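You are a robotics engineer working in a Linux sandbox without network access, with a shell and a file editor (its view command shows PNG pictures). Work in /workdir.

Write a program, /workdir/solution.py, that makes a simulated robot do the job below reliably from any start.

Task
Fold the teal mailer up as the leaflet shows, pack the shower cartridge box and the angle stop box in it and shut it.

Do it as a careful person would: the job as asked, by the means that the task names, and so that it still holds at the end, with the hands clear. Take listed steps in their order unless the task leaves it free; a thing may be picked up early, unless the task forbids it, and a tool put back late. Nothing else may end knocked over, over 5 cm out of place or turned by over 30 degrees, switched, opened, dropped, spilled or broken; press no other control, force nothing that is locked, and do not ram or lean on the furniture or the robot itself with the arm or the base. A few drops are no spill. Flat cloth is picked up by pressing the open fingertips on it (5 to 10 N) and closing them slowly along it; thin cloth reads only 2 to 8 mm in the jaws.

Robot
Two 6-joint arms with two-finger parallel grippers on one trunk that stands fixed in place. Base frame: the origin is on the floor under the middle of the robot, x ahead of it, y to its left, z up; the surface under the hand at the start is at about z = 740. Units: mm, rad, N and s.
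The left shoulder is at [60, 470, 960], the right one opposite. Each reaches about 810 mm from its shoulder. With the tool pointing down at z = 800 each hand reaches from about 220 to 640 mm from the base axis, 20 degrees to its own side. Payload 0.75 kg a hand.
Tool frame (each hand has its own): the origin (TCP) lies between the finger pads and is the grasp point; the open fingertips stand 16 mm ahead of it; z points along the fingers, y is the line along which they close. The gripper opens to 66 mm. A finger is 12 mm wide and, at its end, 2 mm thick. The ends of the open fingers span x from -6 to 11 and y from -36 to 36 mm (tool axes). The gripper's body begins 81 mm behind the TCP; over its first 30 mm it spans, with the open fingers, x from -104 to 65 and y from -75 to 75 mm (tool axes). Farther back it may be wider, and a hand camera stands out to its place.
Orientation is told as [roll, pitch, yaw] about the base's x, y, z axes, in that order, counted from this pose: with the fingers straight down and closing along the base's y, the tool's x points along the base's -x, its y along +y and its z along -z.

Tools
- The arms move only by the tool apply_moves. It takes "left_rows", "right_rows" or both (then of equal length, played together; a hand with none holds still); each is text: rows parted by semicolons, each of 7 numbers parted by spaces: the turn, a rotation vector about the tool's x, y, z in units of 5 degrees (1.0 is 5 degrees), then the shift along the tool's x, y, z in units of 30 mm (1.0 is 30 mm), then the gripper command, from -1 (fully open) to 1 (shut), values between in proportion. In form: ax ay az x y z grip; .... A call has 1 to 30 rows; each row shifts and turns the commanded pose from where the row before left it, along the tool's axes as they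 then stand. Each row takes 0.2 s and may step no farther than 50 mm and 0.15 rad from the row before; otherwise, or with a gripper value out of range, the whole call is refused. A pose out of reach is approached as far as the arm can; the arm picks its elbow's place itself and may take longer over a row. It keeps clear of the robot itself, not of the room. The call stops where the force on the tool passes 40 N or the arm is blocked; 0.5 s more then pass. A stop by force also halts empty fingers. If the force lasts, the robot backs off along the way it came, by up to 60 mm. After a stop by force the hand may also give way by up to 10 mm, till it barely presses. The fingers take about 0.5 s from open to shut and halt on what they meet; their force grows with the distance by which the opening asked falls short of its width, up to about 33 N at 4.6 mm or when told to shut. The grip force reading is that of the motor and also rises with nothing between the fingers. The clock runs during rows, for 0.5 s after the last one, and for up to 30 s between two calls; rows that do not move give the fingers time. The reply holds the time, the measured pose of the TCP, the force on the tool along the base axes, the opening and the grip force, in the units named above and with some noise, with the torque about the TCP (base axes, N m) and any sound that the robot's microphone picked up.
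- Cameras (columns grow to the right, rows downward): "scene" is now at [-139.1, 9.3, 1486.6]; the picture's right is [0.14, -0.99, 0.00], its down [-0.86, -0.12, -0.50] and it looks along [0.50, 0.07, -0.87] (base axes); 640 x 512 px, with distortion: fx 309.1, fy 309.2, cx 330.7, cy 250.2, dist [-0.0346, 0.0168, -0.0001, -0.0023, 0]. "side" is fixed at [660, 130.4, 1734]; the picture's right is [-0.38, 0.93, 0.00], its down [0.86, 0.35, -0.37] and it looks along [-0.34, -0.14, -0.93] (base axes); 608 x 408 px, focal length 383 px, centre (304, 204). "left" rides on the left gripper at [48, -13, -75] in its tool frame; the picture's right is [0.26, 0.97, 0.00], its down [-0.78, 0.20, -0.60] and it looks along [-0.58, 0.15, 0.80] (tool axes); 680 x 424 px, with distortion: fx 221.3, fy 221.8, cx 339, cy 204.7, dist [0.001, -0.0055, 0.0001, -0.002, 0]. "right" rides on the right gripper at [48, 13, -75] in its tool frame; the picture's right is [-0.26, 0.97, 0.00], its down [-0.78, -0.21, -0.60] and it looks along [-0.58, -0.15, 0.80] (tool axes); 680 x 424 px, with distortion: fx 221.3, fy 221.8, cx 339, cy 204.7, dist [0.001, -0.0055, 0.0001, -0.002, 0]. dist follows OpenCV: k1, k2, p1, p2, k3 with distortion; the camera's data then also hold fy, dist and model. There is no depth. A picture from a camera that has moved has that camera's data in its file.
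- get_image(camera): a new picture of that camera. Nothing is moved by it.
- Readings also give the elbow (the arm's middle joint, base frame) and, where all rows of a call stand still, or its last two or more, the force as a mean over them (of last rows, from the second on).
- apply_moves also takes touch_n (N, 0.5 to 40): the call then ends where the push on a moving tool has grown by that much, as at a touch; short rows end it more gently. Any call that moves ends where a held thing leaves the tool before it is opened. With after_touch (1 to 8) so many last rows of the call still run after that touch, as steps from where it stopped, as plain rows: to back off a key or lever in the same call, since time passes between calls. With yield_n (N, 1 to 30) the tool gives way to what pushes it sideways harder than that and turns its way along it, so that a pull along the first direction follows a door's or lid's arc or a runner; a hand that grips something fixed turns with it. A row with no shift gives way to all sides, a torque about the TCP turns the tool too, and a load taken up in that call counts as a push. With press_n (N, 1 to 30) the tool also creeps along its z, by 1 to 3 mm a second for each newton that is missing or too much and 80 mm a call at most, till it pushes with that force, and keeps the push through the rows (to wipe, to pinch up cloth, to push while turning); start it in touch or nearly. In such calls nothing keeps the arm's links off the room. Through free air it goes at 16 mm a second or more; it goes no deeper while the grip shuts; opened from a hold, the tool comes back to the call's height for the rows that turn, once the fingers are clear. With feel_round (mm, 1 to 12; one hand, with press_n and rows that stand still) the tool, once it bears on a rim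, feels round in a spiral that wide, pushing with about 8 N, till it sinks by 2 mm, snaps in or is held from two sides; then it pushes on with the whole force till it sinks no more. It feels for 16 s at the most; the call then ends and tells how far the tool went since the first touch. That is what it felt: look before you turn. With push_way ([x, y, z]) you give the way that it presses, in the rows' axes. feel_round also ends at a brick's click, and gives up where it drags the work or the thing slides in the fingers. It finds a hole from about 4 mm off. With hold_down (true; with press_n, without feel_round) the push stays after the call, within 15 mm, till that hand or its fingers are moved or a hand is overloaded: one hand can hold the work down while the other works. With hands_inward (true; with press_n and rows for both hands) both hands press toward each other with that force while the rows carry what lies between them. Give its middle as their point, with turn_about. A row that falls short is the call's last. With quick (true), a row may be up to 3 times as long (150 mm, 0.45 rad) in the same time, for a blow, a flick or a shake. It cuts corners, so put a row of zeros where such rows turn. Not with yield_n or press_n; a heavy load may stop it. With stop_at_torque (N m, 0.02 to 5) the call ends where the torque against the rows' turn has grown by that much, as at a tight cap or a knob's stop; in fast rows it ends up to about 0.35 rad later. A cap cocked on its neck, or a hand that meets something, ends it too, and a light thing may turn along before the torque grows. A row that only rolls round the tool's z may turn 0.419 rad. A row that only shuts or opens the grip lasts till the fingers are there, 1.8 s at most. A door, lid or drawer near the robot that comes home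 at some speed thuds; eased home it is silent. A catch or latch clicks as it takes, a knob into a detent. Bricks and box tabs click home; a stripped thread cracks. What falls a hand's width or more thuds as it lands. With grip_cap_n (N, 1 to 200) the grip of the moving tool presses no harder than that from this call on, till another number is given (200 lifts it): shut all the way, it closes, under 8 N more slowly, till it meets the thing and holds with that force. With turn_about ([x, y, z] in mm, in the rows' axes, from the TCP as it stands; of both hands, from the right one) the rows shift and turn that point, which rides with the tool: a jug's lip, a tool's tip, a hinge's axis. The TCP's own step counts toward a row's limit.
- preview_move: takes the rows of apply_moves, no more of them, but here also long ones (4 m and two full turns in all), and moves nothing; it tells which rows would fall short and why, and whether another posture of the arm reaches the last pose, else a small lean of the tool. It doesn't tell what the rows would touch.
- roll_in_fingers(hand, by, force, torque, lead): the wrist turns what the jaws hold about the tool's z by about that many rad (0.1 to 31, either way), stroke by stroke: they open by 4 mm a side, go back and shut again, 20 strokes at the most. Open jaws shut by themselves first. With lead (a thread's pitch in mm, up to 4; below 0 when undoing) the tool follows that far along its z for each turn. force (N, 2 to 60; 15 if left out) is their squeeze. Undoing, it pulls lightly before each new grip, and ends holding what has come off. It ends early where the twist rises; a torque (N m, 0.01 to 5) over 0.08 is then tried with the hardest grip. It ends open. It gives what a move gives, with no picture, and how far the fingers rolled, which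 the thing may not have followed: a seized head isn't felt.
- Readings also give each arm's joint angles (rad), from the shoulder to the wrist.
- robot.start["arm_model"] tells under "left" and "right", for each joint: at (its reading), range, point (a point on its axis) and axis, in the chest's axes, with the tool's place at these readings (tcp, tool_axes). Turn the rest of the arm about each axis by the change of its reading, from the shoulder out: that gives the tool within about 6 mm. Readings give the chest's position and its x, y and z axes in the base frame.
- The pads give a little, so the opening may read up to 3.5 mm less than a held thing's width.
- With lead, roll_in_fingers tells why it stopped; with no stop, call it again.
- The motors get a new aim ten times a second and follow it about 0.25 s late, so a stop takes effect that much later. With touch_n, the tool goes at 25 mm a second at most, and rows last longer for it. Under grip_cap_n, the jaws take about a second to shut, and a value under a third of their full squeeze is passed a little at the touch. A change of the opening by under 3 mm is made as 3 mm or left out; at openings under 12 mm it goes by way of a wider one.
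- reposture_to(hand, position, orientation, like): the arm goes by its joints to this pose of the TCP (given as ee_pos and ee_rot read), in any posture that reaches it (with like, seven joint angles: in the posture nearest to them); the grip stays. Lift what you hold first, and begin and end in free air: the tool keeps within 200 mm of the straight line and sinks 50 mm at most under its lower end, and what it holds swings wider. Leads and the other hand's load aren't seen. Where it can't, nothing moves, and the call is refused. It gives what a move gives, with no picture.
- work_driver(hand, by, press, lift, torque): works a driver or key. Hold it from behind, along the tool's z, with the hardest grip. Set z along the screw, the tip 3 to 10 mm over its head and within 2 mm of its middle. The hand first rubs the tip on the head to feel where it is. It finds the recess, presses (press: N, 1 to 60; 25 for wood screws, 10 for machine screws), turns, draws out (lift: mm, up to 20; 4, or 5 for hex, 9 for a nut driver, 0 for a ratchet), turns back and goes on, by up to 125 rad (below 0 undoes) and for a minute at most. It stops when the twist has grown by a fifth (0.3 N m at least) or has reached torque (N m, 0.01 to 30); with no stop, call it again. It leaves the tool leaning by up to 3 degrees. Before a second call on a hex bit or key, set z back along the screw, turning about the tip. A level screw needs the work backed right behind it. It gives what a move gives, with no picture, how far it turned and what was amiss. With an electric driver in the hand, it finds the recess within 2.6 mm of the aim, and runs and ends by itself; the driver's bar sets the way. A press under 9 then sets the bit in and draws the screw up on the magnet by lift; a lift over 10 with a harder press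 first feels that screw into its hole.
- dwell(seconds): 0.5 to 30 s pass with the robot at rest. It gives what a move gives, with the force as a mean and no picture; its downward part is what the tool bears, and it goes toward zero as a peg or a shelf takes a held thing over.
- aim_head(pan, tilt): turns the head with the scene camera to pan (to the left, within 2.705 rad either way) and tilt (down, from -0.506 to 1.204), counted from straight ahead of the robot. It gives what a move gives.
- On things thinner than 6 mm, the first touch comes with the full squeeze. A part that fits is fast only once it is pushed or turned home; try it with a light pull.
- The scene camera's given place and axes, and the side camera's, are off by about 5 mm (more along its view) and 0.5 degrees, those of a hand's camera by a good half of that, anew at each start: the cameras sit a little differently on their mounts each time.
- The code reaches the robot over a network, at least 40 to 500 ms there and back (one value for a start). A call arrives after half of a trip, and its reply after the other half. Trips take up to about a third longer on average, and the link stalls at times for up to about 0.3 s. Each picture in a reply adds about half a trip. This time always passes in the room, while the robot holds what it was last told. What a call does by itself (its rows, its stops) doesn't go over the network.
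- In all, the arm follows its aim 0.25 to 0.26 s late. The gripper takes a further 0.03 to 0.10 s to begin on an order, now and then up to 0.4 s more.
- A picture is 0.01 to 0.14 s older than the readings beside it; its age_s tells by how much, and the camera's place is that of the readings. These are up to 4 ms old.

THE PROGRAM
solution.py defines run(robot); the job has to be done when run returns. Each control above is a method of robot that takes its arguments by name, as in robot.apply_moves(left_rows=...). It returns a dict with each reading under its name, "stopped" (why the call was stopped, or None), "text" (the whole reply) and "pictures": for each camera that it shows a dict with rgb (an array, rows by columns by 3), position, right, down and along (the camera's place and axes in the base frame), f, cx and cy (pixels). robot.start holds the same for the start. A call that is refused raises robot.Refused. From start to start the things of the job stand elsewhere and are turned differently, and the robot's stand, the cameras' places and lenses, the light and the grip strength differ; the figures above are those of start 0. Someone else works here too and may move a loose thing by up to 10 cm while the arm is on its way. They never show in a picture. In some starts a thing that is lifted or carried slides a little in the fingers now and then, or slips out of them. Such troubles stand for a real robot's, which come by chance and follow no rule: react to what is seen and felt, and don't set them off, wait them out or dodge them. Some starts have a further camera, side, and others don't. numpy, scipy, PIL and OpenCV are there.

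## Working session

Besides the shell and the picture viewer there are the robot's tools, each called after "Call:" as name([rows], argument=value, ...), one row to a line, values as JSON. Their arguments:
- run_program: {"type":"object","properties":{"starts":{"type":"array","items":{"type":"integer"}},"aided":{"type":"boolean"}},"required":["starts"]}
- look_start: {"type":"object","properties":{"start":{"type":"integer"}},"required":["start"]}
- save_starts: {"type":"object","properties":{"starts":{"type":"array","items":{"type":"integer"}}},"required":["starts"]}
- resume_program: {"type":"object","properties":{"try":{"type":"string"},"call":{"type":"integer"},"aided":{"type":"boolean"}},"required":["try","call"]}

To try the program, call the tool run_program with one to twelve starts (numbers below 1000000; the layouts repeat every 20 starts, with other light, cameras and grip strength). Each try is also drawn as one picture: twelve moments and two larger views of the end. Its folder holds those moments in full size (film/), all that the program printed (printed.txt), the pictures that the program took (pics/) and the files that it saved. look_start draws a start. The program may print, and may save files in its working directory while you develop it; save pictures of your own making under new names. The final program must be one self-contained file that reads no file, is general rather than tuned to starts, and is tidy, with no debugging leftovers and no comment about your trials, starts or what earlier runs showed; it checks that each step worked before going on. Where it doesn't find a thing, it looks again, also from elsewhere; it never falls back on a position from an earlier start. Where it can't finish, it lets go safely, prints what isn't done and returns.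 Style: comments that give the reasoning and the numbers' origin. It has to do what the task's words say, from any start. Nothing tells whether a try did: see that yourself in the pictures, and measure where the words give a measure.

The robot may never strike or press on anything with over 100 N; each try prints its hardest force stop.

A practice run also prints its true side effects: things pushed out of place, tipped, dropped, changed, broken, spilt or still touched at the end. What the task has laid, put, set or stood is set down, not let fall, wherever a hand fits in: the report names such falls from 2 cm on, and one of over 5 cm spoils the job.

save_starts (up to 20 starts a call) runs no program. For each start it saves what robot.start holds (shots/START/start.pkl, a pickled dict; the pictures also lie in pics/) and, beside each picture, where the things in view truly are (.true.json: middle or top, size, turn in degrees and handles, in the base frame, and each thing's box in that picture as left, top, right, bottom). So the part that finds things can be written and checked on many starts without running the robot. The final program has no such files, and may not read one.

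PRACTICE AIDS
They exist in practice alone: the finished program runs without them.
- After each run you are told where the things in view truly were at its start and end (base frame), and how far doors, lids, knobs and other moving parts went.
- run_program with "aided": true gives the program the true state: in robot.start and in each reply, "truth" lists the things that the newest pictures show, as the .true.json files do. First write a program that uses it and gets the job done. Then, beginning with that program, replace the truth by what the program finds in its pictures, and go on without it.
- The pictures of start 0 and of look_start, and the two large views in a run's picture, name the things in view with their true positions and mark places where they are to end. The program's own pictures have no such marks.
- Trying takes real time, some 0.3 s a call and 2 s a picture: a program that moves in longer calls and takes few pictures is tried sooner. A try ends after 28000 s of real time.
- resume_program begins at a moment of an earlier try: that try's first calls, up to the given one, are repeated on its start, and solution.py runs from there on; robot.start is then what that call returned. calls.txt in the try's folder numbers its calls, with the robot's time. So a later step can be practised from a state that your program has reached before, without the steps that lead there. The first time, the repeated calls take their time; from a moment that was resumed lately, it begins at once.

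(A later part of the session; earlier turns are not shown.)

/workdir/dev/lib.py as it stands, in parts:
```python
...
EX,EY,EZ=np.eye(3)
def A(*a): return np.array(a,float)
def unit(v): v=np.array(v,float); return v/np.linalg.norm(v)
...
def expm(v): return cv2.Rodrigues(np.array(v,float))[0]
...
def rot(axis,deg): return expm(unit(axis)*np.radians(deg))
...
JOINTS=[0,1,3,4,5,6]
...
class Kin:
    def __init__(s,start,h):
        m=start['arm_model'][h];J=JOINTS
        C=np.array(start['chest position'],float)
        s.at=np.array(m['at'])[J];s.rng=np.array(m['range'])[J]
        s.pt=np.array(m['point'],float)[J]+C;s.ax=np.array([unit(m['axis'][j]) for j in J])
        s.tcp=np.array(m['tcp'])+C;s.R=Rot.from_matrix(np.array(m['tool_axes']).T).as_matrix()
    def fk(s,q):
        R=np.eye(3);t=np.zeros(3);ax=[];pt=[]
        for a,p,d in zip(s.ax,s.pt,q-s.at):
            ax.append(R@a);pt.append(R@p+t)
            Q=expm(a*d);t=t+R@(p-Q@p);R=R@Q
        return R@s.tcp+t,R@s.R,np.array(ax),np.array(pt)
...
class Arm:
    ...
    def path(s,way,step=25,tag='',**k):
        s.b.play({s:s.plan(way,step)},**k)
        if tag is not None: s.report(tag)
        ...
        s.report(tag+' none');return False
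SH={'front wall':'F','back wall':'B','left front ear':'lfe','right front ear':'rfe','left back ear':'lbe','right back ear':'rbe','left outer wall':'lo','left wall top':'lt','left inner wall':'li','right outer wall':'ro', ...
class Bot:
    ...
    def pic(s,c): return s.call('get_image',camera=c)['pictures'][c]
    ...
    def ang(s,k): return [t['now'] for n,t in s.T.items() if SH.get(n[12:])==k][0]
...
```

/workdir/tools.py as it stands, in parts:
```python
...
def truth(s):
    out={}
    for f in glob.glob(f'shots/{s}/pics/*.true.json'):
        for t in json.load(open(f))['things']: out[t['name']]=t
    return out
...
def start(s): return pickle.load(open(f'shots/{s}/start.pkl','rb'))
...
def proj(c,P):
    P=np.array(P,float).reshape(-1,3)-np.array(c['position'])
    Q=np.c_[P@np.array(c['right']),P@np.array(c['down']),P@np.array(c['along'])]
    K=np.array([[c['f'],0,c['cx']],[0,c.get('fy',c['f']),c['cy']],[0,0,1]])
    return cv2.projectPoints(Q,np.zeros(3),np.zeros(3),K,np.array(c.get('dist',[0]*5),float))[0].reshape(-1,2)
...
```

View /workdir/pics/s.png

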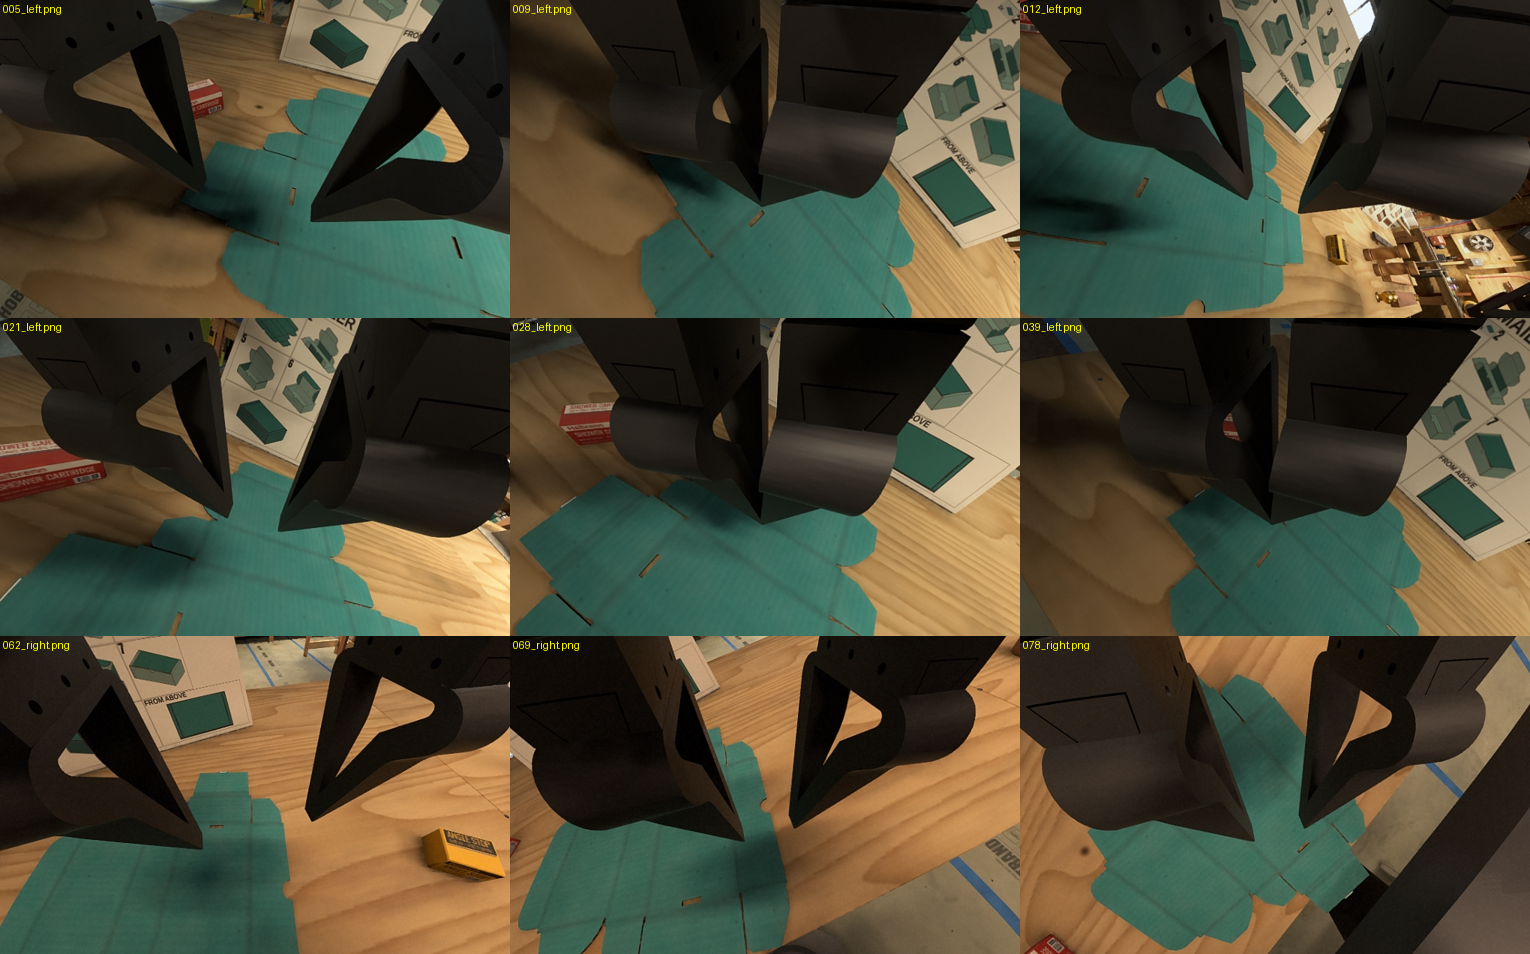

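```bash
cd /workdir
cat >> tools.py <<'E'
from PIL import Image
def load(fn):
    fn=fn.replace('.png','').replace('.json','')
    c=json.load(open(fn+'.json'));c['rgb']=np.array(Image.open(fn+'.png').convert('RGB'));return c
E
cat > /tmp/mos0.py <<'E'
import sys;sys.path.insert(0,'/workdir')
from tools import *
# mosaic of the blank from the side + scene cameras of all starts (truth pose), rough
acc=[];S=2.5
X,Y=np.meshgrid(np.arange(-220,220,1/S),np.arange(265,-120,-1/S))
for s in range(20):
    st=start(s);m=truth(s)['teal mailer'];a=np.radians(m['yaw'])
    P=np.c_[m['centre'][0]+X.ravel()*np.cos(a)-Y.ravel()*np.sin(a),m['centre'][1]+X.ravel()*np.sin(a)+Y.ravel()*np.cos(a),np.full(X.size,743)]
    if s==0: print(st['pictures'].keys())
    c=st['pictures']['scene']
    uv=proj(c,P).reshape(X.shape+(2,)).astype(np.float32)
    im=cv2.remap(c['rgb'],uv[...,0],uv[...,1],cv2.INTER_CUBIC).astype(np.float32)
    t=(im[...,1]-im[...,0])/(im[...,1]+im[...,0]+10)
    if acc:
        W=np.eye(2,3,dtype=np.float32)
        try:
            _,W=cv2.findTransformECC(cv2.GaussianBlur(ref,(0,0),4),cv2.GaussianBlur(np.clip(t,-.1,.2),(0,0),4),W,cv2.MOTION_EUCLIDEAN)
            im=cv2.warpAffine(im,W,im.shape[1::-1],flags=cv2.WARP_INVERSE_MAP|1)
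        except Exception as e: continue
    else: ref=np.clip(t,-.1,.2)
    acc.append(im)
im=np.median(acc,0).astype(np.uint8).copy()
for x in range(-200,201,50): cv2.line(im,(int((x+220)*S),0),(int((x+220)*S),2000),(255,255,255),1)
for y in range(-100,251,50): cv2.line(im,(0,int((265-y)*S)),(2000,int((265-y)*S)),(255,255,255),1)
Image.fromarray(im).save('pics/s.png')
E
python3 /tmp/mos0.py
```

```text
dict_keys(['scene', 'right', 'left', 'side'])
```

View /workdir/pics/s.png

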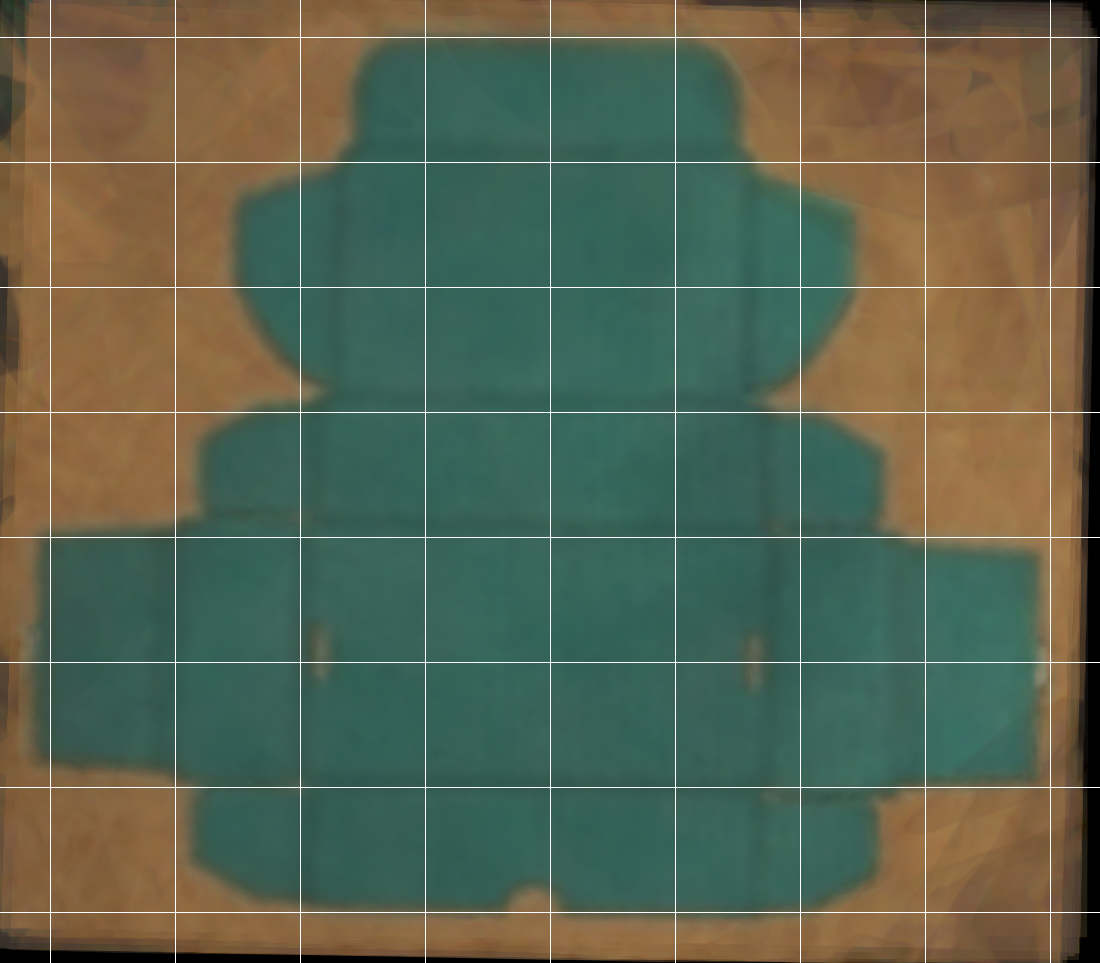

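```bash
cd /workdir; cat > dev/vis.py <<'E'
# ---------------------------------------------------------------- the mailer's model
TABLE=740.
CARD=3.
def mirror(half): return half+[(-x,y) for x,y in half[::-1]]
def flip_x(poly): return [(-x,y) for x,y in poly[::-1]]
def flip_y(poly): return [(x,-y) for x,y in poly[::-1]]
def rect(x0,x1,y): return [(x0,-y),(x1,-y),(x1,y),(x0,y)]
EAR=[(90,53.5),(136,54),(136,83),(112,99),(90,101)]
WING=[(82,104),(100,114),(114,132),(124,155),(124,183),(82,195)]
# name: parent, a point of the crease, the way out from it, outline (anticlockwise)
PANELS={'base':(None,(0,0),(1,0),rect(-93.3,93.3,51.5)),
 'front':('base',(0,-51.5),(0,-1),mirror([(0,-91),(8,-94),(11,-102),(90,-102),(90,-51.5)])[:-1]),
 'back':('base',(0,51.5),(0,1),mirror([(90,51.5),(90,102.6)])),
 'lid':('back',(0,102.6),(0,1),mirror([(82,102.6),(82,202.1)])),
 'tuck':('lid',(0,202.1),(0,1),mirror([(78,202.1),(78,225),(70,242),(55,247)]))}
for side,tag in ((1,'R'),(-1,'L')):
    for name,parent,x,poly in (('front ear','front',90,flip_y(EAR)),('back ear','back',90,EAR),('wing','lid',82,WING),
            ('outer','base',93.3,rect(93.3,144.3,50.5)),('top','outer'+tag,144.3,rect(144.3,151.1,47)),('inner','top'+tag,151.1,rect(151.1,200.6,46.5))):
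        PANELS[name+tag]=(parent,(side*x,0),(side,0),poly if side>0 else flip_x(poly))
NAMES=list(PANELS)
IDX={n:i for i,n in enumerate(NAMES)}
CHAIN=np.eye(len(NAMES),dtype=bool)
for n,(parent,*_) in PANELS.items():
    if parent: CHAIN[IDX[n]]|=CHAIN[IDX[parent]]
def rim(step=4.):
    out=[]
    for i,(_,_,_,poly) in enumerate(PANELS.values()):
        poly=np.array(poly,float)
        for a,b in zip(poly,np.roll(poly,-1,0)):
            n=max(1,int(np.linalg.norm(b-a)/step))
            out+=[(i,*(a+(b-a)*(k+.5)/n),z,*unit(b-a),0) for k in range(n) for z in (0,CARD)]
    out=np.array(out);return out[:,0].astype(int),out[:,1:4],out[:,4:]
RIM=rim()
def posed(pose,ang):
    """rotation, shift, crease axis and crease point of each panel in the base frame"""
    R=[rot(EZ,pose[2])];t=[A(pose[0],pose[1],TABLE)];ax=[EZ];pt=[t[0]]
    for (parent,h,out,_),a in zip(list(PANELS.values())[1:],ang[1:]):
        j=IDX[parent];h=A(*h,CARD/2);u=np.cross(A(*out,0),EZ);Q=rot(u,a)
        ax.append(R[j]@u);pt.append(t[j]+R[j]@h);t.append(t[j]+R[j]@(h-Q@h));R.append(R[j]@Q)
    return np.array(R),np.array(t),np.array(ax),np.array(pt)
class View:
    def __init__(s,pic):
        s.p=np.array(pic['position'],float);s.R=Rot.from_matrix(np.array([pic['right'],pic['down'],pic['along']]).T).as_matrix()
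        s.f=A(pic['f'],pic.get('fy',pic['f']));s.c=A(pic['cx'],pic['cy']);s.dist=np.array(pic.get('dist',[0]*5),float)
        s.rgb=pic['rgb'];s.h,s.w=s.rgb.shape[:2]
        K=np.array([[s.f[0],0,s.c[0]],[0,s.f[1],s.c[1]],[0,0,1]])
        s.rgb=cv2.undistort(np.ascontiguousarray(s.rgb),K,s.dist)
        im=cv2.GaussianBlur(s.rgb.astype(np.float32),(0,0),.7)
        s.teal=(im[...,1]-im[...,0])/(im[...,1]+im[...,0]+12)
        s.lum=im.mean(2)
        s.free=cv2.erode(cv2.undistort(np.full((s.h,s.w),255,np.uint8),K,s.dist),np.ones((3,3),np.uint8),borderValue=0)>250
    def cam(s,P): return (P-s.p)@s.R
    def px(s,P): Q=s.cam(P);return Q[...,:2]/np.maximum(Q[...,2:],5)*s.f+s.c
    def ray(s,uv): return np.c_[(np.reshape(uv,(-1,2))-s.c)/s.f,np.ones(np.size(uv)//2)]@s.R.T
    def at_height(s,uv,z): d=s.ray(uv);return s.p+d*(z-s.p[2])/d[:,2:]
    def fill(s,mask,P,k=1):
        Q=s.cam(P);near=8
        if Q[:,2].min()<near:
            a,b=Q[Q[:,2]<near],Q[Q[:,2]>=near]
            if not len(b): return
            a,b=a[:,None],b[None];Q=np.r_[b[0],(a+(b-a)*(near-a[...,2:])/(b[...,2:]-a[...,2:])).reshape(-1,3)]
        uv=((Q[:,:2]/Q[:,2:]*s.f+s.c)*k+(k-1)/2)*16
        cv2.fillConvexPoly(mask,cv2.convexHull(uv.astype(np.int32)),1,8,4)
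def look_up(im,uv): return cv2.remap(im,uv[...,0].astype(np.float32),uv[...,1].astype(np.float32),cv2.INTER_LINEAR)
def silhouette(v,R,t):
    mask=np.zeros((v.h,v.w),np.uint8)
    for (_,_,_,poly),Q,p in zip(PANELS.values(),R,t):
        v.fill(mask,np.array([(*xy,z) for xy in poly for z in (0,CARD)])@Q.T+p)
    return mask
def edges(v,R,t,reach):
    """model points on the silhouette, the picture's normal there, and how far along it the teal ends"""
    k,P,T=RIM;P=np.einsum('nij,nj->ni',R[k],P)+t[k];T=np.einsum('nij,nj->ni',R[k],T)
    uv=v.px(P);d=v.px(P+T*.1)-uv;n=np.c_[d[:,1],-d[:,0]]/(np.linalg.norm(d,axis=1,keepdims=True)+1e-9)
    mask=silhouette(v,R,t).astype(np.float32)
    m=look_up(mask,uv[:,None]+n[:,None]*A(-5,-2,2,5)[:,None])
    sign=np.sign(m[:,:2].sum(1)-m[:,2:].sum(1));n*=sign[:,None]
    ok=(np.abs(m[:,:2].sum(1)-m[:,2:].sum(1))>1.7)&(v.cam(P)[:,2]>15)&(look_up(v.free.astype(np.float32),uv[:,None])[:,0]>.99)
    k,P,uv,n=k[ok],P[ok],uv[ok],n[ok]
    if len(k)<3: return k,P,n,np.zeros(len(k)),np.zeros(len(k),bool)
    along=np.arange(-reach-4,reach+4.1);line=uv[:,None]+n[:,None]*along[:,None]
    T=look_up(v.teal,line);free=look_up(v.free.astype(np.float32),line)
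    i=np.arange(4,len(along)-5)
    inner,outer=np.minimum(T[:,i-2],T[:,i-3]),np.maximum(T[:,i+3],T[:,i+4])
    mid=(inner+outer)/2
    good=(inner>.06)&(outer<.0)&(inner-outer>.14)&(T[:,i]>=mid)&(T[:,i+1]<mid)&(free[:,i-3]>.99)&(free[:,i+4]>.99)
    off=along[i]+(T[:,i]-mid)/np.maximum(T[:,i]-T[:,i+1],1e-3)
    j=np.where(good,np.abs(off),1e9).argmin(1);r=np.arange(len(j))
    return k,P,n,off[r,j],good[r,j]
def fit(v,pose,ang,sd_cam,sd_pose,sd_ang,pivot,reaches=(40,30,20,12,8,5,4,3,3)):
    """moves the camera (about pivot), the mailer and its creases till the outline matches"""
    p0,R0_=v.p.copy(),v.R.copy();sd=np.r_[sd_cam,sd_pose,np.array(sd_ang)[1:]]+1e-6;x=np.zeros(len(sd));H=np.diag(sd**-2.)
    for reach in reaches:
        Q=expm(np.radians(x[3:6]));v.R=Q@R0_;v.p=pivot+x[:3]+Q@(p0-pivot)
        R,t,ax,pt=posed(pose+x[6:9],ang+np.r_[0,x[9:]])
        k,P,n,off,good=edges(v,R,t,reach)
        if good.sum()<8: break
        k,P,n,off=k[good],P[good],n[good],off[good]
        C=v.cam(P);g=np.c_[n*v.f,-(n*v.f*C[:,:2]).sum(1)/C[:,2]]/C[:,2:]@v.R.T
        turn=np.radians(np.einsum('nj,nkj->nk',g,np.cross(ax,P[:,None]-pt)))*CHAIN[k]
        J=np.c_[-g,-np.radians(np.cross(P-pivot-x[:3],g)),g[:,:2],turn]
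        dx=np.zeros(len(x))
        for _ in range(4):
            e=off-J@dx;w=1/(1+(e/max(reach/4,.8))**2)**2/max(reach/4,1)**2/4
            H=J.T@(J*w[:,None])+np.diag(sd**-2.);dx=np.linalg.solve(H,J.T@(w*off)-x/sd**2)
        x+=dx
    Q=expm(np.radians(x[3:6]));v.R=Q@R0_;v.p=pivot+x[:3]+Q@(p0-pivot)
    R,t,_,_=posed(pose+x[6:9],ang+np.r_[0,x[9:]]);k,P,n,off,good=edges(v,R,t,3)
    return dict(x=x,sd=np.sqrt(np.diag(np.linalg.inv(H))),n=len(k),hit=int((good&(np.abs(off)<1.5)).sum()),rms=np.sqrt(np.mean(off[good]**2)) if good.any() else 9,P=P,good=good&(np.abs(off)<1.5))
def overlay(v,res):
    im=v.rgb.copy()
    for uv,g in zip(v.px(res['P']),res['good']): cv2.circle(im,tuple(np.round(uv).astype(int)),1,(255,255,0) if g else (255,0,0),-1)
    return im
E
cat > /tmp/cal.py <<'E'
import sys,glob,time;sys.path.insert(0,'/workdir')
from tools import *
exec(open('dev/lib.py').read());exec(open('dev/vis.py').read())
def views(run):
    S={};f=open(run+'/state.pkl','rb')
    while True:
        try: d=pickle.load(f);S[d['n']]=d
        except EOFError: break
    for fn in sorted(glob.glob(run+'/pics/*.png')):
        n,h=fn.split('/')[-1][:-4].split('_');n=int(n)
        if h in('left','right') and n in S: yield n,h,load(fn),S[n]
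if __name__=='__main__':
  out=[];ims=[]
  for run in ('runs/013_start5','runs/013_start6'):
    for n,h,c,d in views(run):
        m=d['T']['teal mailer'];pose=A(*m['centre'][:2],m['yaw']);v=View(c);r=d['r']
        tcp=np.array(r[h+'_ee_pos']);t0=time.time()
        res=fit(v,pose,np.zeros(17),[8]*3+[4]*3,[0]*3,np.zeros(17),tcp)
        print(run[-1],n,h[0],res['x'][:6],res['sd'][:6].round(1),res['n'],res['hit'],'%.2f'%res['rms']) if n%4==0 else 0
        out.append((run,n,h,v,pose,res,d));ims.append(overlay(v,res)[::-1,::-1])
  print(time.time()-t0)
  pickle.dump([(run,n,h,v.__dict__,pose,res,d) for run,n,h,v,pose,res,d in out],open('/tmp/cal.pkl','wb'))
  S=3
  X,Y=np.meshgrid(np.arange(-215,215,1/S),np.arange(260,-115,-1/S));acc=np.zeros(X.shape+(3,));wt=np.zeros(X.shape)+1e-9
  for run,n,h,v,pose,res,d in out:
    if res['hit']<120: continue
    for sg in(1,-1):
        P=np.stack([X*sg,Y,X*0+3],-1)@rot(EZ,pose[2]).T+A(*pose[:2],740);uv=v.px(P)
        im=look_up(v.rgb,uv).astype(float);t=look_up(v.teal,uv);l=look_up(v.lum,uv)
        ok=cv2.erode((((t>.08)|(l>70))&(v.cam(P)[...,2]>20)).astype(np.uint8),np.ones((5,5)))
        D=v.p-P;w=ok*(D[...,2]/np.linalg.norm(D,axis=-1)**2*200)**6
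        acc+=im*w[...,None];wt+=w
  im=(acc/wt[...,None]).clip(0,255).astype(np.uint8)
  Image.fromarray(im).save('pics/mos.png')
  for _,_,_,poly in PANELS.values(): cv2.polylines(im,[np.array([((x+215)*S*16,(260-y)*S*16) for x,y in poly if 1],np.int32)],True,(255,255,0),1,cv2.LINE_AA,4) if np.mean(poly,0)[0]<=1 else 0
  Image.fromarray(im).save('pics/s.png')
E
python3 /tmp/cal.py
```

```text
5 12 l [ 4.3  4.1  2.9 -1.7  1.8  3.8] [0.7 1.3 1.5 0.3 0.2 0.2] 385 248 0.85
5 24 l [12.  10.3  3.9 -2.1  1.3  3.9] [1.  0.9 0.6 0.3 0.4 0.2] 283 184 0.79
5 28 l [-0.7  1.5  3.5 -2.2  0.1  2.9] [1.2 1.3 0.4 0.4 0.5 0.1] 297 103 1.31
5 36 l [ 9.5  5.6  3.5 -1.4  1.1  4. ] [0.5 0.7 0.5 0.2 0.2 0.1] 470 304 0.91
5 44 l [10.6  1.5  7.  -2.4  1.2  3.6] [0.6 1.  0.6 0.2 0.2 0.1] 374 217 1.03
5 56 l [-13.8  -0.5  -2.   -1.5   1.2   4.4] [1.1 0.9 1.9 0.2 0.2 0.1] 365 231 0.94
5 68 r [ 6.3 -3.7  9.9  2.4  4.4 -5.4] [1.1 1.7 0.6 0.3 0.3 0.1] 395 133 1.32
5 76 r [ 5.1 -2.3 15.3  3.   3.8 -4.7] [0.6 1.2 1.2 0.3 0.1 0.1] 335 218 0.89
5 88 r [-4.8 -4.1  5.6  2.1  4.7 -5.7] [0.7 1.6 1.1 0.4 0.3 0.1] 504 243 1.01
6 12 l [ 4.  12.9 -4.2 -1.5  1.5  2.8] [0.6 1.  0.7 0.2 0.2 0.2] 323 194 0.78
6 16 l [11.5 10.9  2.8 -1.7  0.9  3.1] [0.5 0.6 0.6 0.2 0.2 0.2] 383 275 0.83
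6 28 l [-1.9  4.7  2.4 -2.2  1.7  1.9] [1.3 0.8 0.9 0.2 0.3 0.2] 271 116 1.08
6 36 l [-6.2  3.2 -2.2 -2.   1.7  0.9] [1.8 1.  0.9 0.2 0.5 0.2] 343 218 0.98
6 48 l [-8.   7.6 -6.5 -1.5  1.2  3. ] [1.6 0.9 1.8 0.2 0.3 0.1] 421 201 0.99
6 64 r [-0.4 -4.6 -0.   0.2  0.9  2. ] [2.  2.2 2.1 0.4 0.6 0.4] 211 112 0.90
6 76 r [ 3.1 -3.5  2.1  0.1  0.9  2.1] [1.6 1.2 1.2 0.3 0.3 0.2] 295 118 0.68
6 88 r [ 4.1 -0.8  1.2  1.   0.8  2.3] [1.4 0.8 0.8 0.2 0.3 0.1] 376 201 0.84
6 92 r [-2.5 -3.3 -2.1 -0.4 -0.1  1.7] [1.5 0.6 2.3 0.3 0.8 0.2] 288 231 0.58
0.0290834903717041
```

View /workdir/pics/s.png

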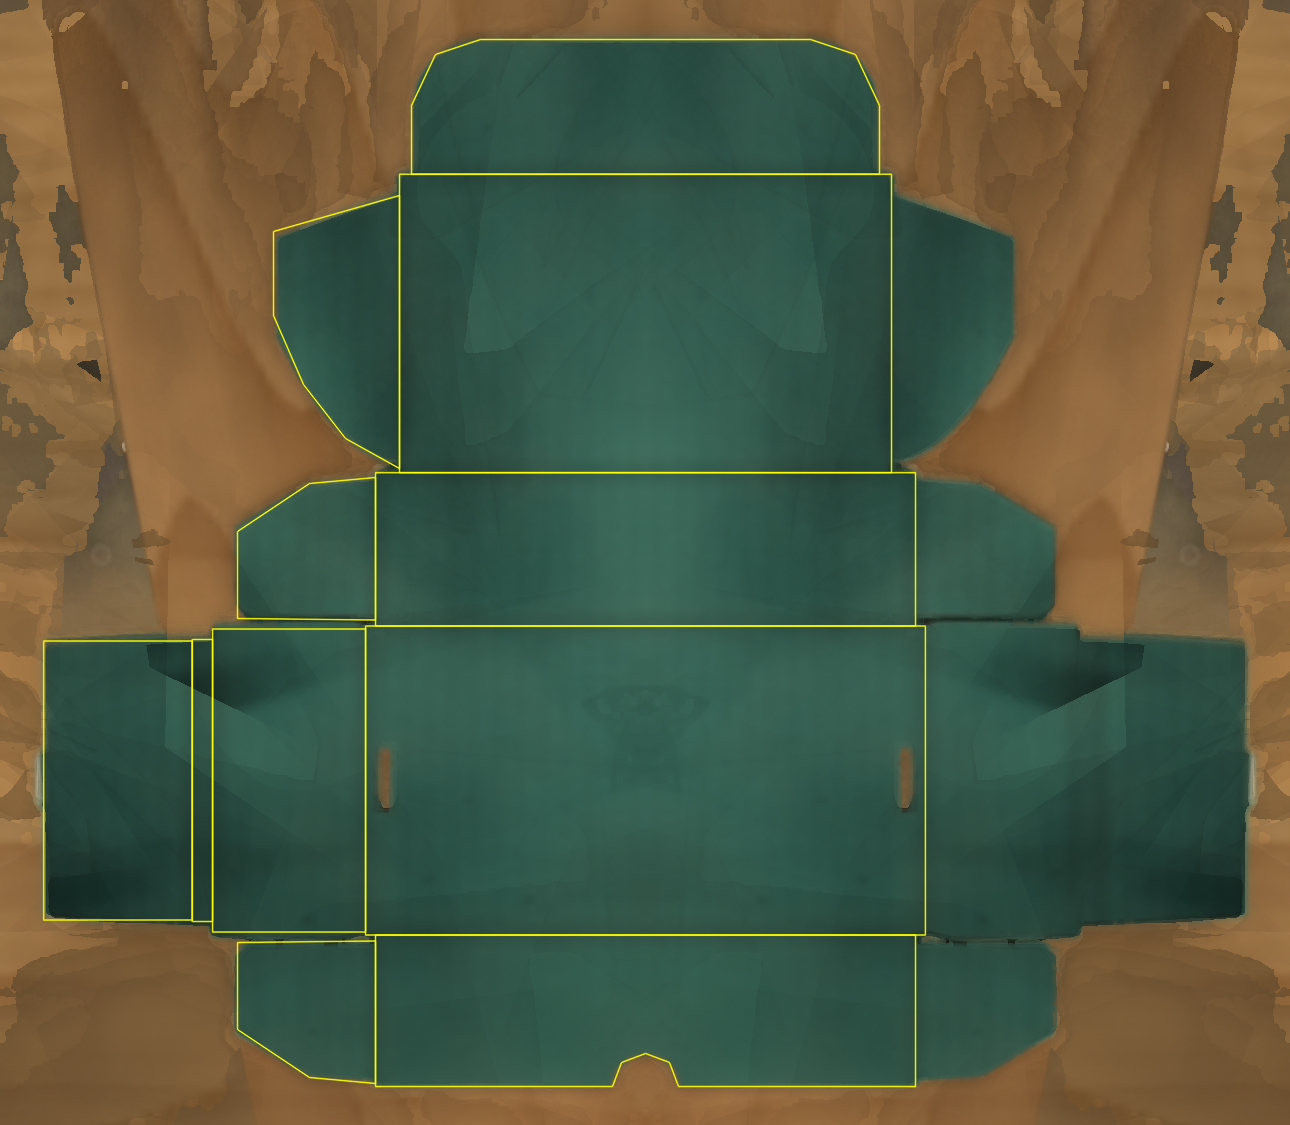

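```bash
cd /workdir; python3 - <<'E'
import re
s=open('dev/vis.py').read()
s=s.replace("EAR=[(90,53.5),(136,54),(136,83),(112,99),(90,101)]","EAR=[(90,53.2),(132,54),(136.2,58.5),(136.2,84.5),(113,98.5),(90,100.5)]")
s=s.replace("WING=[(82,104),(100,114),(114,132),(124,155),(124,183),(82,195)]","WING=[(82,106.5),(96,112.5),(109,125),(122.5,148),(122.5,181),(82,195.5)]")
s=s.replace("mirror([(0,-91),(8,-94),(11,-102),(90,-102),(90,-51.5)])[:-1]","mirror([(4,-91.7),(9,-95.5),(11,-102),(90,-102),(90,-51.5)])")
s=s.replace("rect(93.3,144.3,50.5)","rect(93.3,144.3,52)").replace("rect(144.3,151.1,47)","rect(144.3,151.1,48.5)").replace("rect(151.1,200.6,46.5)","[(151.1,-48.5),(200,-46),(200,46),(151.1,48.5)]")
s=s.replace("(78,202.1),(78,225),(70,242),(55,247)","(78,202.1),(78,224),(75.5,234),(67,244),(55,247)")
open('dev/vis.py','w').write(s)
E
cat > /tmp/res.py <<'E'
exec(open('/tmp/cal.py').read().split("if __name__")[0])
D=pickle.load(open('/tmp/cal.pkl','rb'));rows=[]
for run,n,h,vd,pose,res,d in D:
    if res['hit']<150: continue
    v=View.__new__(View);v.__dict__=vd;R,t,_,_=posed(pose,np.zeros(17));k,P,nn,off,good=edges(v,R,t,5)
    for kk,p,a,o in zip(k[good],P[good],nn[good],off[good]):
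        q=R[0].T@(v.at_height(v.px(p)+a*o,p[2])[0]-t[0]);p0=R[0].T@(p-t[0])
        mmpx=np.linalg.norm(v.at_height(v.px(p)+a,p[2])[0]-p)
        if mmpx<1.5: rows.append((kk,*p0,*q[:2]))
rows=np.array(rows);rows[:,4]*=np.sign(rows[:,1]);rows[:,1]=np.abs(rows[:,1])
for i,(nm,(_,_,_,poly)) in enumerate(PANELS.items()):
    if nm.endswith('L'): continue
    poly=np.array(poly,float);r=rows[(rows[:,0]==i)|(rows[:,0]==IDX.get(nm[:-1]+'L',-1))]
    for a,b in zip(poly,np.roll(poly,-1,0)):
        u=unit(b-a);nn=A(u[1],-u[0]);s=(r[:,1:3]-a)@u/np.linalg.norm(b-a);on=(np.abs((r[:,1:3]-a)@nn)<.01)&(s>0)&(s<1)
        if on.sum()<10: continue
        e=(r[:,4:6]-a)@nn;f=lambda m:'%5.1f'%np.median(e[m]) if m.sum()>2 else '    -'
        print('%-11s'%nm,a,b,on.sum(),f(on&(s<.33)),f(on&(s>=.33)&(s<.66)),f(on&(s>=.66)),'| top',f(on&(r[:,3]>1)),'bot',f(on&(r[:,3]<1)))
E
python3 /tmp/cal.py >/dev/null; python3 /tmp/res.py
```

```text
front       [  11. -102.] [  90. -102.] 1209   0.0   0.0   0.0 | top  -0.0 bot   0.3
back        [ 90.  102.6] [-90.  102.6] 36   0.4     -     - | top   0.4 bot   0.5
lid         [ 82.  102.6] [ 82.  202.1] 109   0.1     -  -0.0 | top   0.1 bot  -0.1
lid         [ 82.  202.1] [-82.  202.1] 20   0.0     -     - | top  -0.0 bot   1.2
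tuck        [ 78.  202.1] [ 78. 224.] 283  -1.4  -1.6  -1.5 | top  -1.5 bot  -1.5
tuck        [ 78. 224.] [ 75.5 234. ] 94  -1.2     -  -0.9 | top  -1.0 bot  -1.1
tuck        [ 75.5 234. ] [ 67. 244.] 60  -0.4  -0.2  -0.3 | top  -0.4 bot  -0.2
tuck        [ 67. 244.] [ 55. 247.] 66  -0.3   0.2   0.2 | top   0.0 bot   0.5
tuck        [ 55. 247.] [-55. 247.] 371  -0.0  -0.1     - | top  -0.1 bot   0.3
front earR  [  90.  -100.5] [113.  -98.5] 336  -0.3  -0.1   0.0 | top  -0.2 bot   0.2
front earR  [113.  -98.5] [136.2 -84.5] 321  -0.3  -0.2   0.0 | top  -0.2 bot  -0.0
front earR  [136.2 -84.5] [136.2 -58.5] 328   0.2   0.2   0.2 | top   0.2 bot   0.2
front earR  [136.2 -58.5] [132. -54.] 53     -  -0.2     - | top  -0.3 bot   0.1
back earR   [132.  54.] [136.2  58.5] 39     -  -0.2     - | top  -0.3 bot  -0.0
back earR   [136.2  58.5] [136.2  84.5] 399   0.2   0.1   0.1 | top   0.1 bot   0.1
back earR   [136.2  84.5] [113.   98.5] 323   0.1  -0.1  -0.3 | top  -0.1 bot  -0.1
back earR   [113.   98.5] [ 90.  100.5] 389   0.3   0.1   0.0 | top   0.0 bot   0.3
wingR       [ 82.  106.5] [ 96.  112.5] 181   1.0   1.6   1.1 | top   1.5 bot   1.0
wingR       [ 96.  112.5] [109. 125.] 422   0.7   0.7   0.3 | top   0.8 bot   0.5
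wingR       [109. 125.] [122.5 148. ] 498   0.1   0.5   0.3 | top   0.5 bot   0.2
wingR       [122.5 148. ] [122.5 181. ] 571   0.3   0.3   0.3 | top   0.3 bot   0.4
wingR       [122.5 181. ] [ 82.  195.5] 386   0.2   0.3   0.3 | top   0.1 bot   0.7
outerR      [ 93.3 -52. ] [144.3 -52. ] 148     -     -   0.7 | top   0.7 bot   0.7
outerR      [144.3 -52. ] [144.3  52. ] 88   0.1     -   0.1 | top  -0.0 bot   0.3
outerR      [144.3  52. ] [93.3 52. ] 174   0.7     -     - | top   0.7 bot   1.1
topR        [144.3 -48.5] [151.1 -48.5] 64     -  -0.0     - | top  -0.0 bot   0.2
topR        [151.1  48.5] [144.3  48.5] 74     -   0.0     - | top  -0.0 bot   0.4
innerR      [151.1 -48.5] [200. -46.] 849   0.0  -0.2  -0.3 | top  -0.1 bot  -0.1
innerR      [200. -46.] [200.  46.] 459  -0.3   0.3  -0.2 | top  -0.3 bot   0.4
innerR      [200.  46.] [151.1  48.5] 725  -0.1   0.0   0.0 | top  -0.1 bot   0.5
```

```bash
cd /workdir; python3 - <<'E'
s=open('dev/vis.py').read()
s=s.replace("WING=[(82,106.5),(96,112.5),(109,125),(122.5,148),(122.5,181),(82,195.5)]","WING=[(82,105.5),(97,112),(109.5,124.7),(122.8,148),(122.8,181.2),(82,195.8)]")
s=s.replace("rect(93.3,144.3,52)","rect(93.3,144.3,52.7)").replace("(200,-46),(200,46)","(199.8,-45.8),(199.8,45.8)")
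s=s.replace("(78,202.1),(78,224),(75.5,234)","(76.5,202.1),(76.5,224),(74.7,234)")
s=s.replace("n=len(k),hit","H=H,n=len(k),hit")
open('dev/vis.py','w').write(s)
E
python3 /tmp/cal.py >/dev/null
cat > /tmp/hid.py <<'E'
exec(open('/tmp/cal.py').read().split("if __name__")[0])
D=pickle.load(open('/tmp/cal.pkl','rb'))
np.set_printoptions(precision=2)
for run in ('runs/013_start5','runs/013_start6'):
  for h in('left','right'):
    rows=[]
    for r,n,hh,vd,pose,res,d in D:
        if r!=run or hh!=h or res['hit']<100 or res['rms']>.9: continue
        kin=Kin(d['start'],h);q=np.array(d['r'][h+'_joint angles'])[JOINTS];p,R,ax,pt=kin.fk(q)
        J=np.r_[np.radians(np.cross(ax,p-pt).T),ax.T]
        lean=d['arms'][h=='right']['lean']
        # gravity: masses at elbow-mid, forearm, hand
        com=[((pt[1]+pt[2])/2,.8,2),((pt[2]+pt[4])/2,.9,4),(p-R[:,2]*120,.9,6)]
        tau=np.array([sum(np.cross(c-pt[j],-EZ*m*9.81)@ax[j]/1000 for c,m,k in com if j<k) for j in range(6)])
        M=np.zeros((6,6));M[:3,:3]=R;M[3:,3:]=R
        rows.append((res['x'][:6],res['H'][:6,:6],J,M,lean,tau,n))
    def solve(name,f,sd):
        Hh=np.diag(np.array(sd,float)**-2);g=0
        for r in rows: B=f(r);Hh=Hh+B.T@r[1]@B;g=g+B.T@r[1]@r[0]
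        x=np.linalg.solve(Hh,g);e=np.array([r[0]-f(r)@x for r in rows]);chi=np.mean([a@r[1]@a for a,r in zip(e,rows)])
        print('  ',name,'chi %.1f'%chi,'rms',np.sqrt((e**2).mean(0)));return x
    print(run,h,len(rows))
    solve('tool',lambda r:r[3],[10]*6)
    x=solve('joint',lambda r:r[2],[5]*6);print(x)
    x=solve('joint+mount',lambda r:np.c_[r[2],r[3]],[5]*6+[2.5]*3+[.3]*3);print(x)
    x=solve('+grav',lambda r:np.c_[r[2],r[3],r[2]*r[5]],[5]*6+[2.5]*3+[.3]*3+[1]*6);print(x)
    x=solve('+lean',lambda r:np.c_[r[2],r[3],r[2]*r[4]],[5]*6+[2.5]*3+[.3]*3+[1]*6);print(x)
    x=solve('+base',lambda r:np.c_[r[2],r[3],np.eye(6)],[5]*6+[2.5]*3+[.3]*3+[5]*6);print(x)
E
python3 /tmp/hid.py
```

```text
runs/013_start5 left 21
   tool chi 2480.3 rms [9.33 4.42 3.82 1.07 0.79 2.63]
   joint chi 2040.1 rms [7.45 4.24 3.17 1.04 0.86 2.09]
[-0.69 -0.73  0.45  0.79  0.05  0.85]
   joint+mount chi 1544.1 rms [5.41 5.14 3.71 0.57 1.27 1.46]
[-1.47 -2.45  1.64  0.96 -0.65  0.69  6.16  2.22 12.68  0.51  0.71 -0.  ]
   +grav chi 1092.7 rms [7.5  4.81 4.06 0.75 1.15 1.13]
[-1.47  5.58 -2.83  1.51  1.14  0.99  9.6   1.49 -3.18  1.2  -1.29 -0.    0.   -0.53  0.25  2.52 -0.48  0.05]
   +lean chi 888.2 rms [3.88 4.41 2.98 0.51 0.97 0.72]
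[-1.36 -1.08  0.42  1.   -0.83  1.7   8.25  0.88  6.96  0.17  0.48 -0.01 -0.2   0.6   1.09  0.4   0.42  0.12]
   +base chi 668.5 rms [3.18 3.66 3.34 0.54 0.5  0.43]
[ -2.8   -0.57   0.09  -1.3    0.44  -0.64   3.2    0.64  -8.14  -0.49  -0.29   0.   -12.42 -22.2   -7.21  -2.55   2.08   2.17]
runs/013_start5 right 12
   tool chi 5546.6 rms [10.66  5.35  7.09  1.92  3.39  2.63]
   joint chi 4100.1 rms [11.09  5.15  6.01  2.22  2.84  1.7 ]
[-0.04 -2.83  2.72  1.68 -1.28  3.08]
   joint+mount chi 3257.4 rms [10.69  9.39 10.44  1.91  3.53  1.35]
[-0.57 -7.12  6.45  2.18 -2.67  2.62 -5.26 -5.3  22.67 -0.34  1.17  0.01]
   +grav chi 2804.3 rms [ 8.11  6.84 10.36  1.33  2.44  1.28]
[-1.33 -1.92  4.89  4.73 -1.52  1.55 -2.94 -5.17 13.54 -0.    0.14  0.01  0.   -0.38 -0.07  5.34 -4.73  0.02]
   +lean chi 1879.6 rms [8.81 9.54 8.87 1.97 2.93 1.01]
[-0.95 -6.85  6.03  2.82 -2.75  2.55 -2.1  -4.82 23.09  0.02  1.56  0.01 -0.73  0.43  0.09 -0.05  0.47 -0.32]
   +base chi 1719.2 rms [5.51 6.62 6.65 1.41 1.09 0.59]
[ -4.4    0.46  -0.64  -0.89  -1.2   -0.16  -1.92  -1.41   3.03   0.12  -0.56  -0.   -36.79  24.66  16.5    2.42   4.84  -1.19]
runs/013_start6 left 22
   tool chi 1513.8 rms [5.4  5.71 4.51 1.78 0.89 1.33]
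   joint chi 1468.7 rms [5.39 6.54 3.89 1.82 1.14 1.18]
[-0.02 -0.59  0.54  0.47  0.05  1.01]
   joint+mount chi 1386.6 rms [4.87 5.72 3.27 1.48 0.81 1.09]
[-0.24 -0.93  0.64  0.65  0.02  1.05  0.39  1.87  2.63  0.14  0.61 -0.  ]
   +grav chi 1161.9 rms [4.85 4.58 2.8  1.   0.99 1.05]
[-0.15 -0.35 -1.3   0.91 -0.37  1.43  0.29  3.76  5.51  1.15  0.48 -0.01  0.   -0.14  0.64  4.73  2.88 -0.1 ]
   +lean chi 1278.8 rms [4.76 5.84 3.3  1.52 0.78 1.11]
[-0.07 -0.96  0.69  0.26 -0.17  1.74 -0.11  2.31  2.28  0.22  0.96 -0.01 -0.02 -0.12 -0.    0.32 -0.16  0.6 ]
   +base chi 888.5 rms [4.23 3.48 3.23 0.52 0.62 0.78]
[ -1.27  -0.68  -1.64   0.18   1.23  -1.46  -1.28  -1.95 -15.45  -0.05   0.53   0.01 -13.86   0.31 -28.65  -0.71   1.9    2.35]
runs/013_start6 right 15
   tool chi 1055.8 rms [3.26 3.91 3.7  1.4  0.79 0.77]
   joint chi 979.4 rms [6.43 4.7  3.29 1.44 1.33 0.77]
[ 0.55 -0.88  0.55 -0.34 -0.18 -0.44]
   joint+mount chi 833.2 rms [4.   4.54 4.64 1.61 0.8  0.48]
[  0.82   1.1   -1.15  -0.54   0.59  -0.17  -1.38  -0.21 -10.29  -0.46  -0.16  -0.  ]
   +grav chi 778.7 rms [3.25 4.69 4.77 1.64 0.76 0.45]
[ 0.48  1.23 -0.17  0.43  0.91 -0.76 -1.54  0.08 -9.17 -0.03 -0.07 -0.    0.   -0.01 -0.35  3.02 -0.44 -0.08]
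   +lean chi 597.7 rms [6.11 5.33 4.94 1.78 0.75 0.94]
[  1.05   1.2   -1.5   -0.09  -0.11   0.21   1.33  -3.25 -10.46   0.27  -0.34   0.     0.14   0.08   0.11  -0.09   0.92   0.61]
   +base chi 708.7 rms [2.6  3.55 4.98 1.46 0.85 0.49]
[ 0.36  1.54 -1.62 -1.17  0.3  -1.24 -0.03  1.54 -6.2   0.41 -0.83 -0.   -0.83 -2.25  4.46  1.5   2.46 -0.45]
```

```bash
cd /workdir; cat > /tmp/hid2.py <<'E'
exec(open('/tmp/cal.py').read().split("if __name__")[0])
D=pickle.load(open('/tmp/cal.pkl','rb'))
for r,n,h,vd,pose,res,d in D:
    if r[-1]=='5' and res['hit']>60:
        q=np.array(d['r'][h+'_joint angles'])[JOINTS]
        print(n,h[0],np.round(d['r'][h+'_ee_pos']).astype(int),np.round(np.degrees(q)).astype(int),res['x'][:6],res['hit'],'%.1f'%res['rms'],''.join('+' if a>0 else '-' for a in d['arms'][h=='right']['lean']))
E
python3 /tmp/hid2.py
```

```text
5 l [388  52 800] [49 43 76  8 56 37] [ 5.  -0.   3.8 -1.6  0.9  3.9] 225 0.5 -+-+--
7 l [376  89 833] [ 47  25 105  17  27  59] [ 2.4 -1.4  2.9 -1.8  1.2  3.9] 179 0.5 +-++-+
9 l [359  27 888] [ 45  25 102  66  35 -24] [10.4  3.2  6.  -1.6  1.1  4.4] 134 0.4 -+-++-
12 l [356 116 861] [ 38  19 116  64  32 -10] [ 3.8  4.   2.1 -1.8  1.8  3.8] 272 0.7 --+--+
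14 l [445  65 911] [39 45 50 20 85  0] [13.4 11.8  2.8 -1.3  1.2  4.4] 321 0.6 ++--+-
17 l [446  50 860] [46 35 80  5 43 35] [ 4.3 -4.6  6.  -1.8  1.2  3.1] 310 0.6 --+--+
19 l [443  79 895] [ 39  23 104  65  20   8] [ 0.9  3.3  0.8 -1.9  1.4  3.4] 146 0.6 --++--
21 l [446  21 823] [46 50 59 12 61 44] [ 5.5 -0.7  6.  -2.   1.1  3.7] 161 0.6 ++--++
24 l [468   1 859] [47 60 31  5 80 61] [11.7  8.2  4.5 -1.6  1.4  4.3] 193 0.6 ++--++
26 l [364  86 823] [ 52  32  90   1  51 112] [ 0.5 -4.8  3.1 -1.8  1.   3.5] 172 0.6 +-+--+
28 l [444  12 840] [ 40  40  88  76  34 -13] [ 1.8  0.8  3.3 -2.2  1.1  2.9] 140 0.5 -+-++-
34 l [438  80 808] [ 31  42  93  73  47 -72] [ 6.   4.9  1.2 -1.5  1.6  3.9] 180 0.5 -+-++-
36 l [427  48 867] [39 38 77 35 56  9] [ 9.7  4.   3.7 -1.3  1.2  4.2] 345 0.5 ++--++
39 l [372  31 833] [ 42  35  96  63  40 -13] [ 6.3 -0.5  5.6 -2.   0.9  3.9] 162 0.5 -+-++-
41 l [443  79 872] [ 45  44  59   1  76 102] [12.   4.6  6.4 -1.3  1.4  4.3] 183 0.7 -+--++
44 l [398  -8 856] [56 42 67 -3 55 98] [10.3 -1.2  7.4 -1.9  1.2  3.7] 257 0.7 +-+---
46 l [356 111 847] [ 43  21 109  32  33  25] [-2.   0.   2.1 -1.9  1.6  3.9] 200 0.6 --++--
49 l [298 401 966] [  8 -19 129  12  69   3] [-11.7  -0.5  -1.6  -1.3   1.6   4. ] 153 0.6 --+++-
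51 l [298 401 966] [  8 -19 129  12  69   3] [-16.2  -3.5  -4.1  -1.8   1.    3. ] 162 0.6 --+++-
54 l [297 401 966] [  7 -19 129  12  69   3] [-17.7   0.4  -7.2  -2.    1.9   3.4] 213 0.6 --+++-
56 l [297 401 966] [  7 -19 129  12  69   3] [-13.5  -0.2  -2.6  -1.6   1.1   4.3] 250 0.6 --+++-
63 r [ 376 -163  823] [ 23  30 116  79  52 -48] [-5.6 -6.   3.4  2.5  3.5 -6.6] 212 0.5 --++--
65 r [424 -76 894] [39 39 65 23 75 54] [ 4.8 -2.5 12.5  3.9  3.8 -5.2] 243 0.6 ++--++
68 r [417 -63 897] [44 35 71 13 65 33] [ 4.3 -7.1  8.3  3.   4.  -5.4] 188 0.5 ++--+-
71 r [338 -50 880] [51 25 92 19 48 37] [14.1  2.3 23.9  3.7  4.2 -5.2] 291 0.6 +-++-+
73 r [ 358 -100  810] [ 36  31 112  77  40  46] [-4.3  1.   8.9  3.2  4.5 -5.8] 263 0.6 -+++--
76 r [ 388 -152  919] [ 41  10 108  14  38  62] [ 7.4 -2.9 15.8  3.   4.1 -4.5] 227 0.5 ----++
81 r [436 -75 806] [ 35  38 101  87  34  53] [-4.2  2.7 11.5  3.   4.5 -4.6] 282 0.6 -+++--
83 r [355 -41 855] [48 39 74 22 67 -3] [10.6 -1.8 12.1  3.1  3.6 -6.4] 261 0.6 +---+-
85 r [413 -30 901] [52 32 76 -1 52 93] [ 2.3 -3.1 10.9  3.1  4.1 -4.8] 316 0.6 ++--++
88 r [ 376 -102  862] [ 31  33  96  61  63 -91] [-5.7 -7.5  2.9  2.8  4.3 -5.6] 267 0.6 -+-++-
90 r [ 412 -155  854] [ 31  24 105  43  42   1] [ 2.3 -2.2  6.8 -1.   0.4 -4.4] 74 1.0 +----+
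93 r [ 386 -109  867] [ 31  27 107  72  49 -28] [  5.9 -12.4   4.    2.9   4.3  -6.1] 316 0.5 +++++-
95 r [ 298 -400  969] [  8 -19 129  11  70   4] [-20.5   3.4  -1.6   3.7   3.9  -5.8] 316 0.5 --+++-
```

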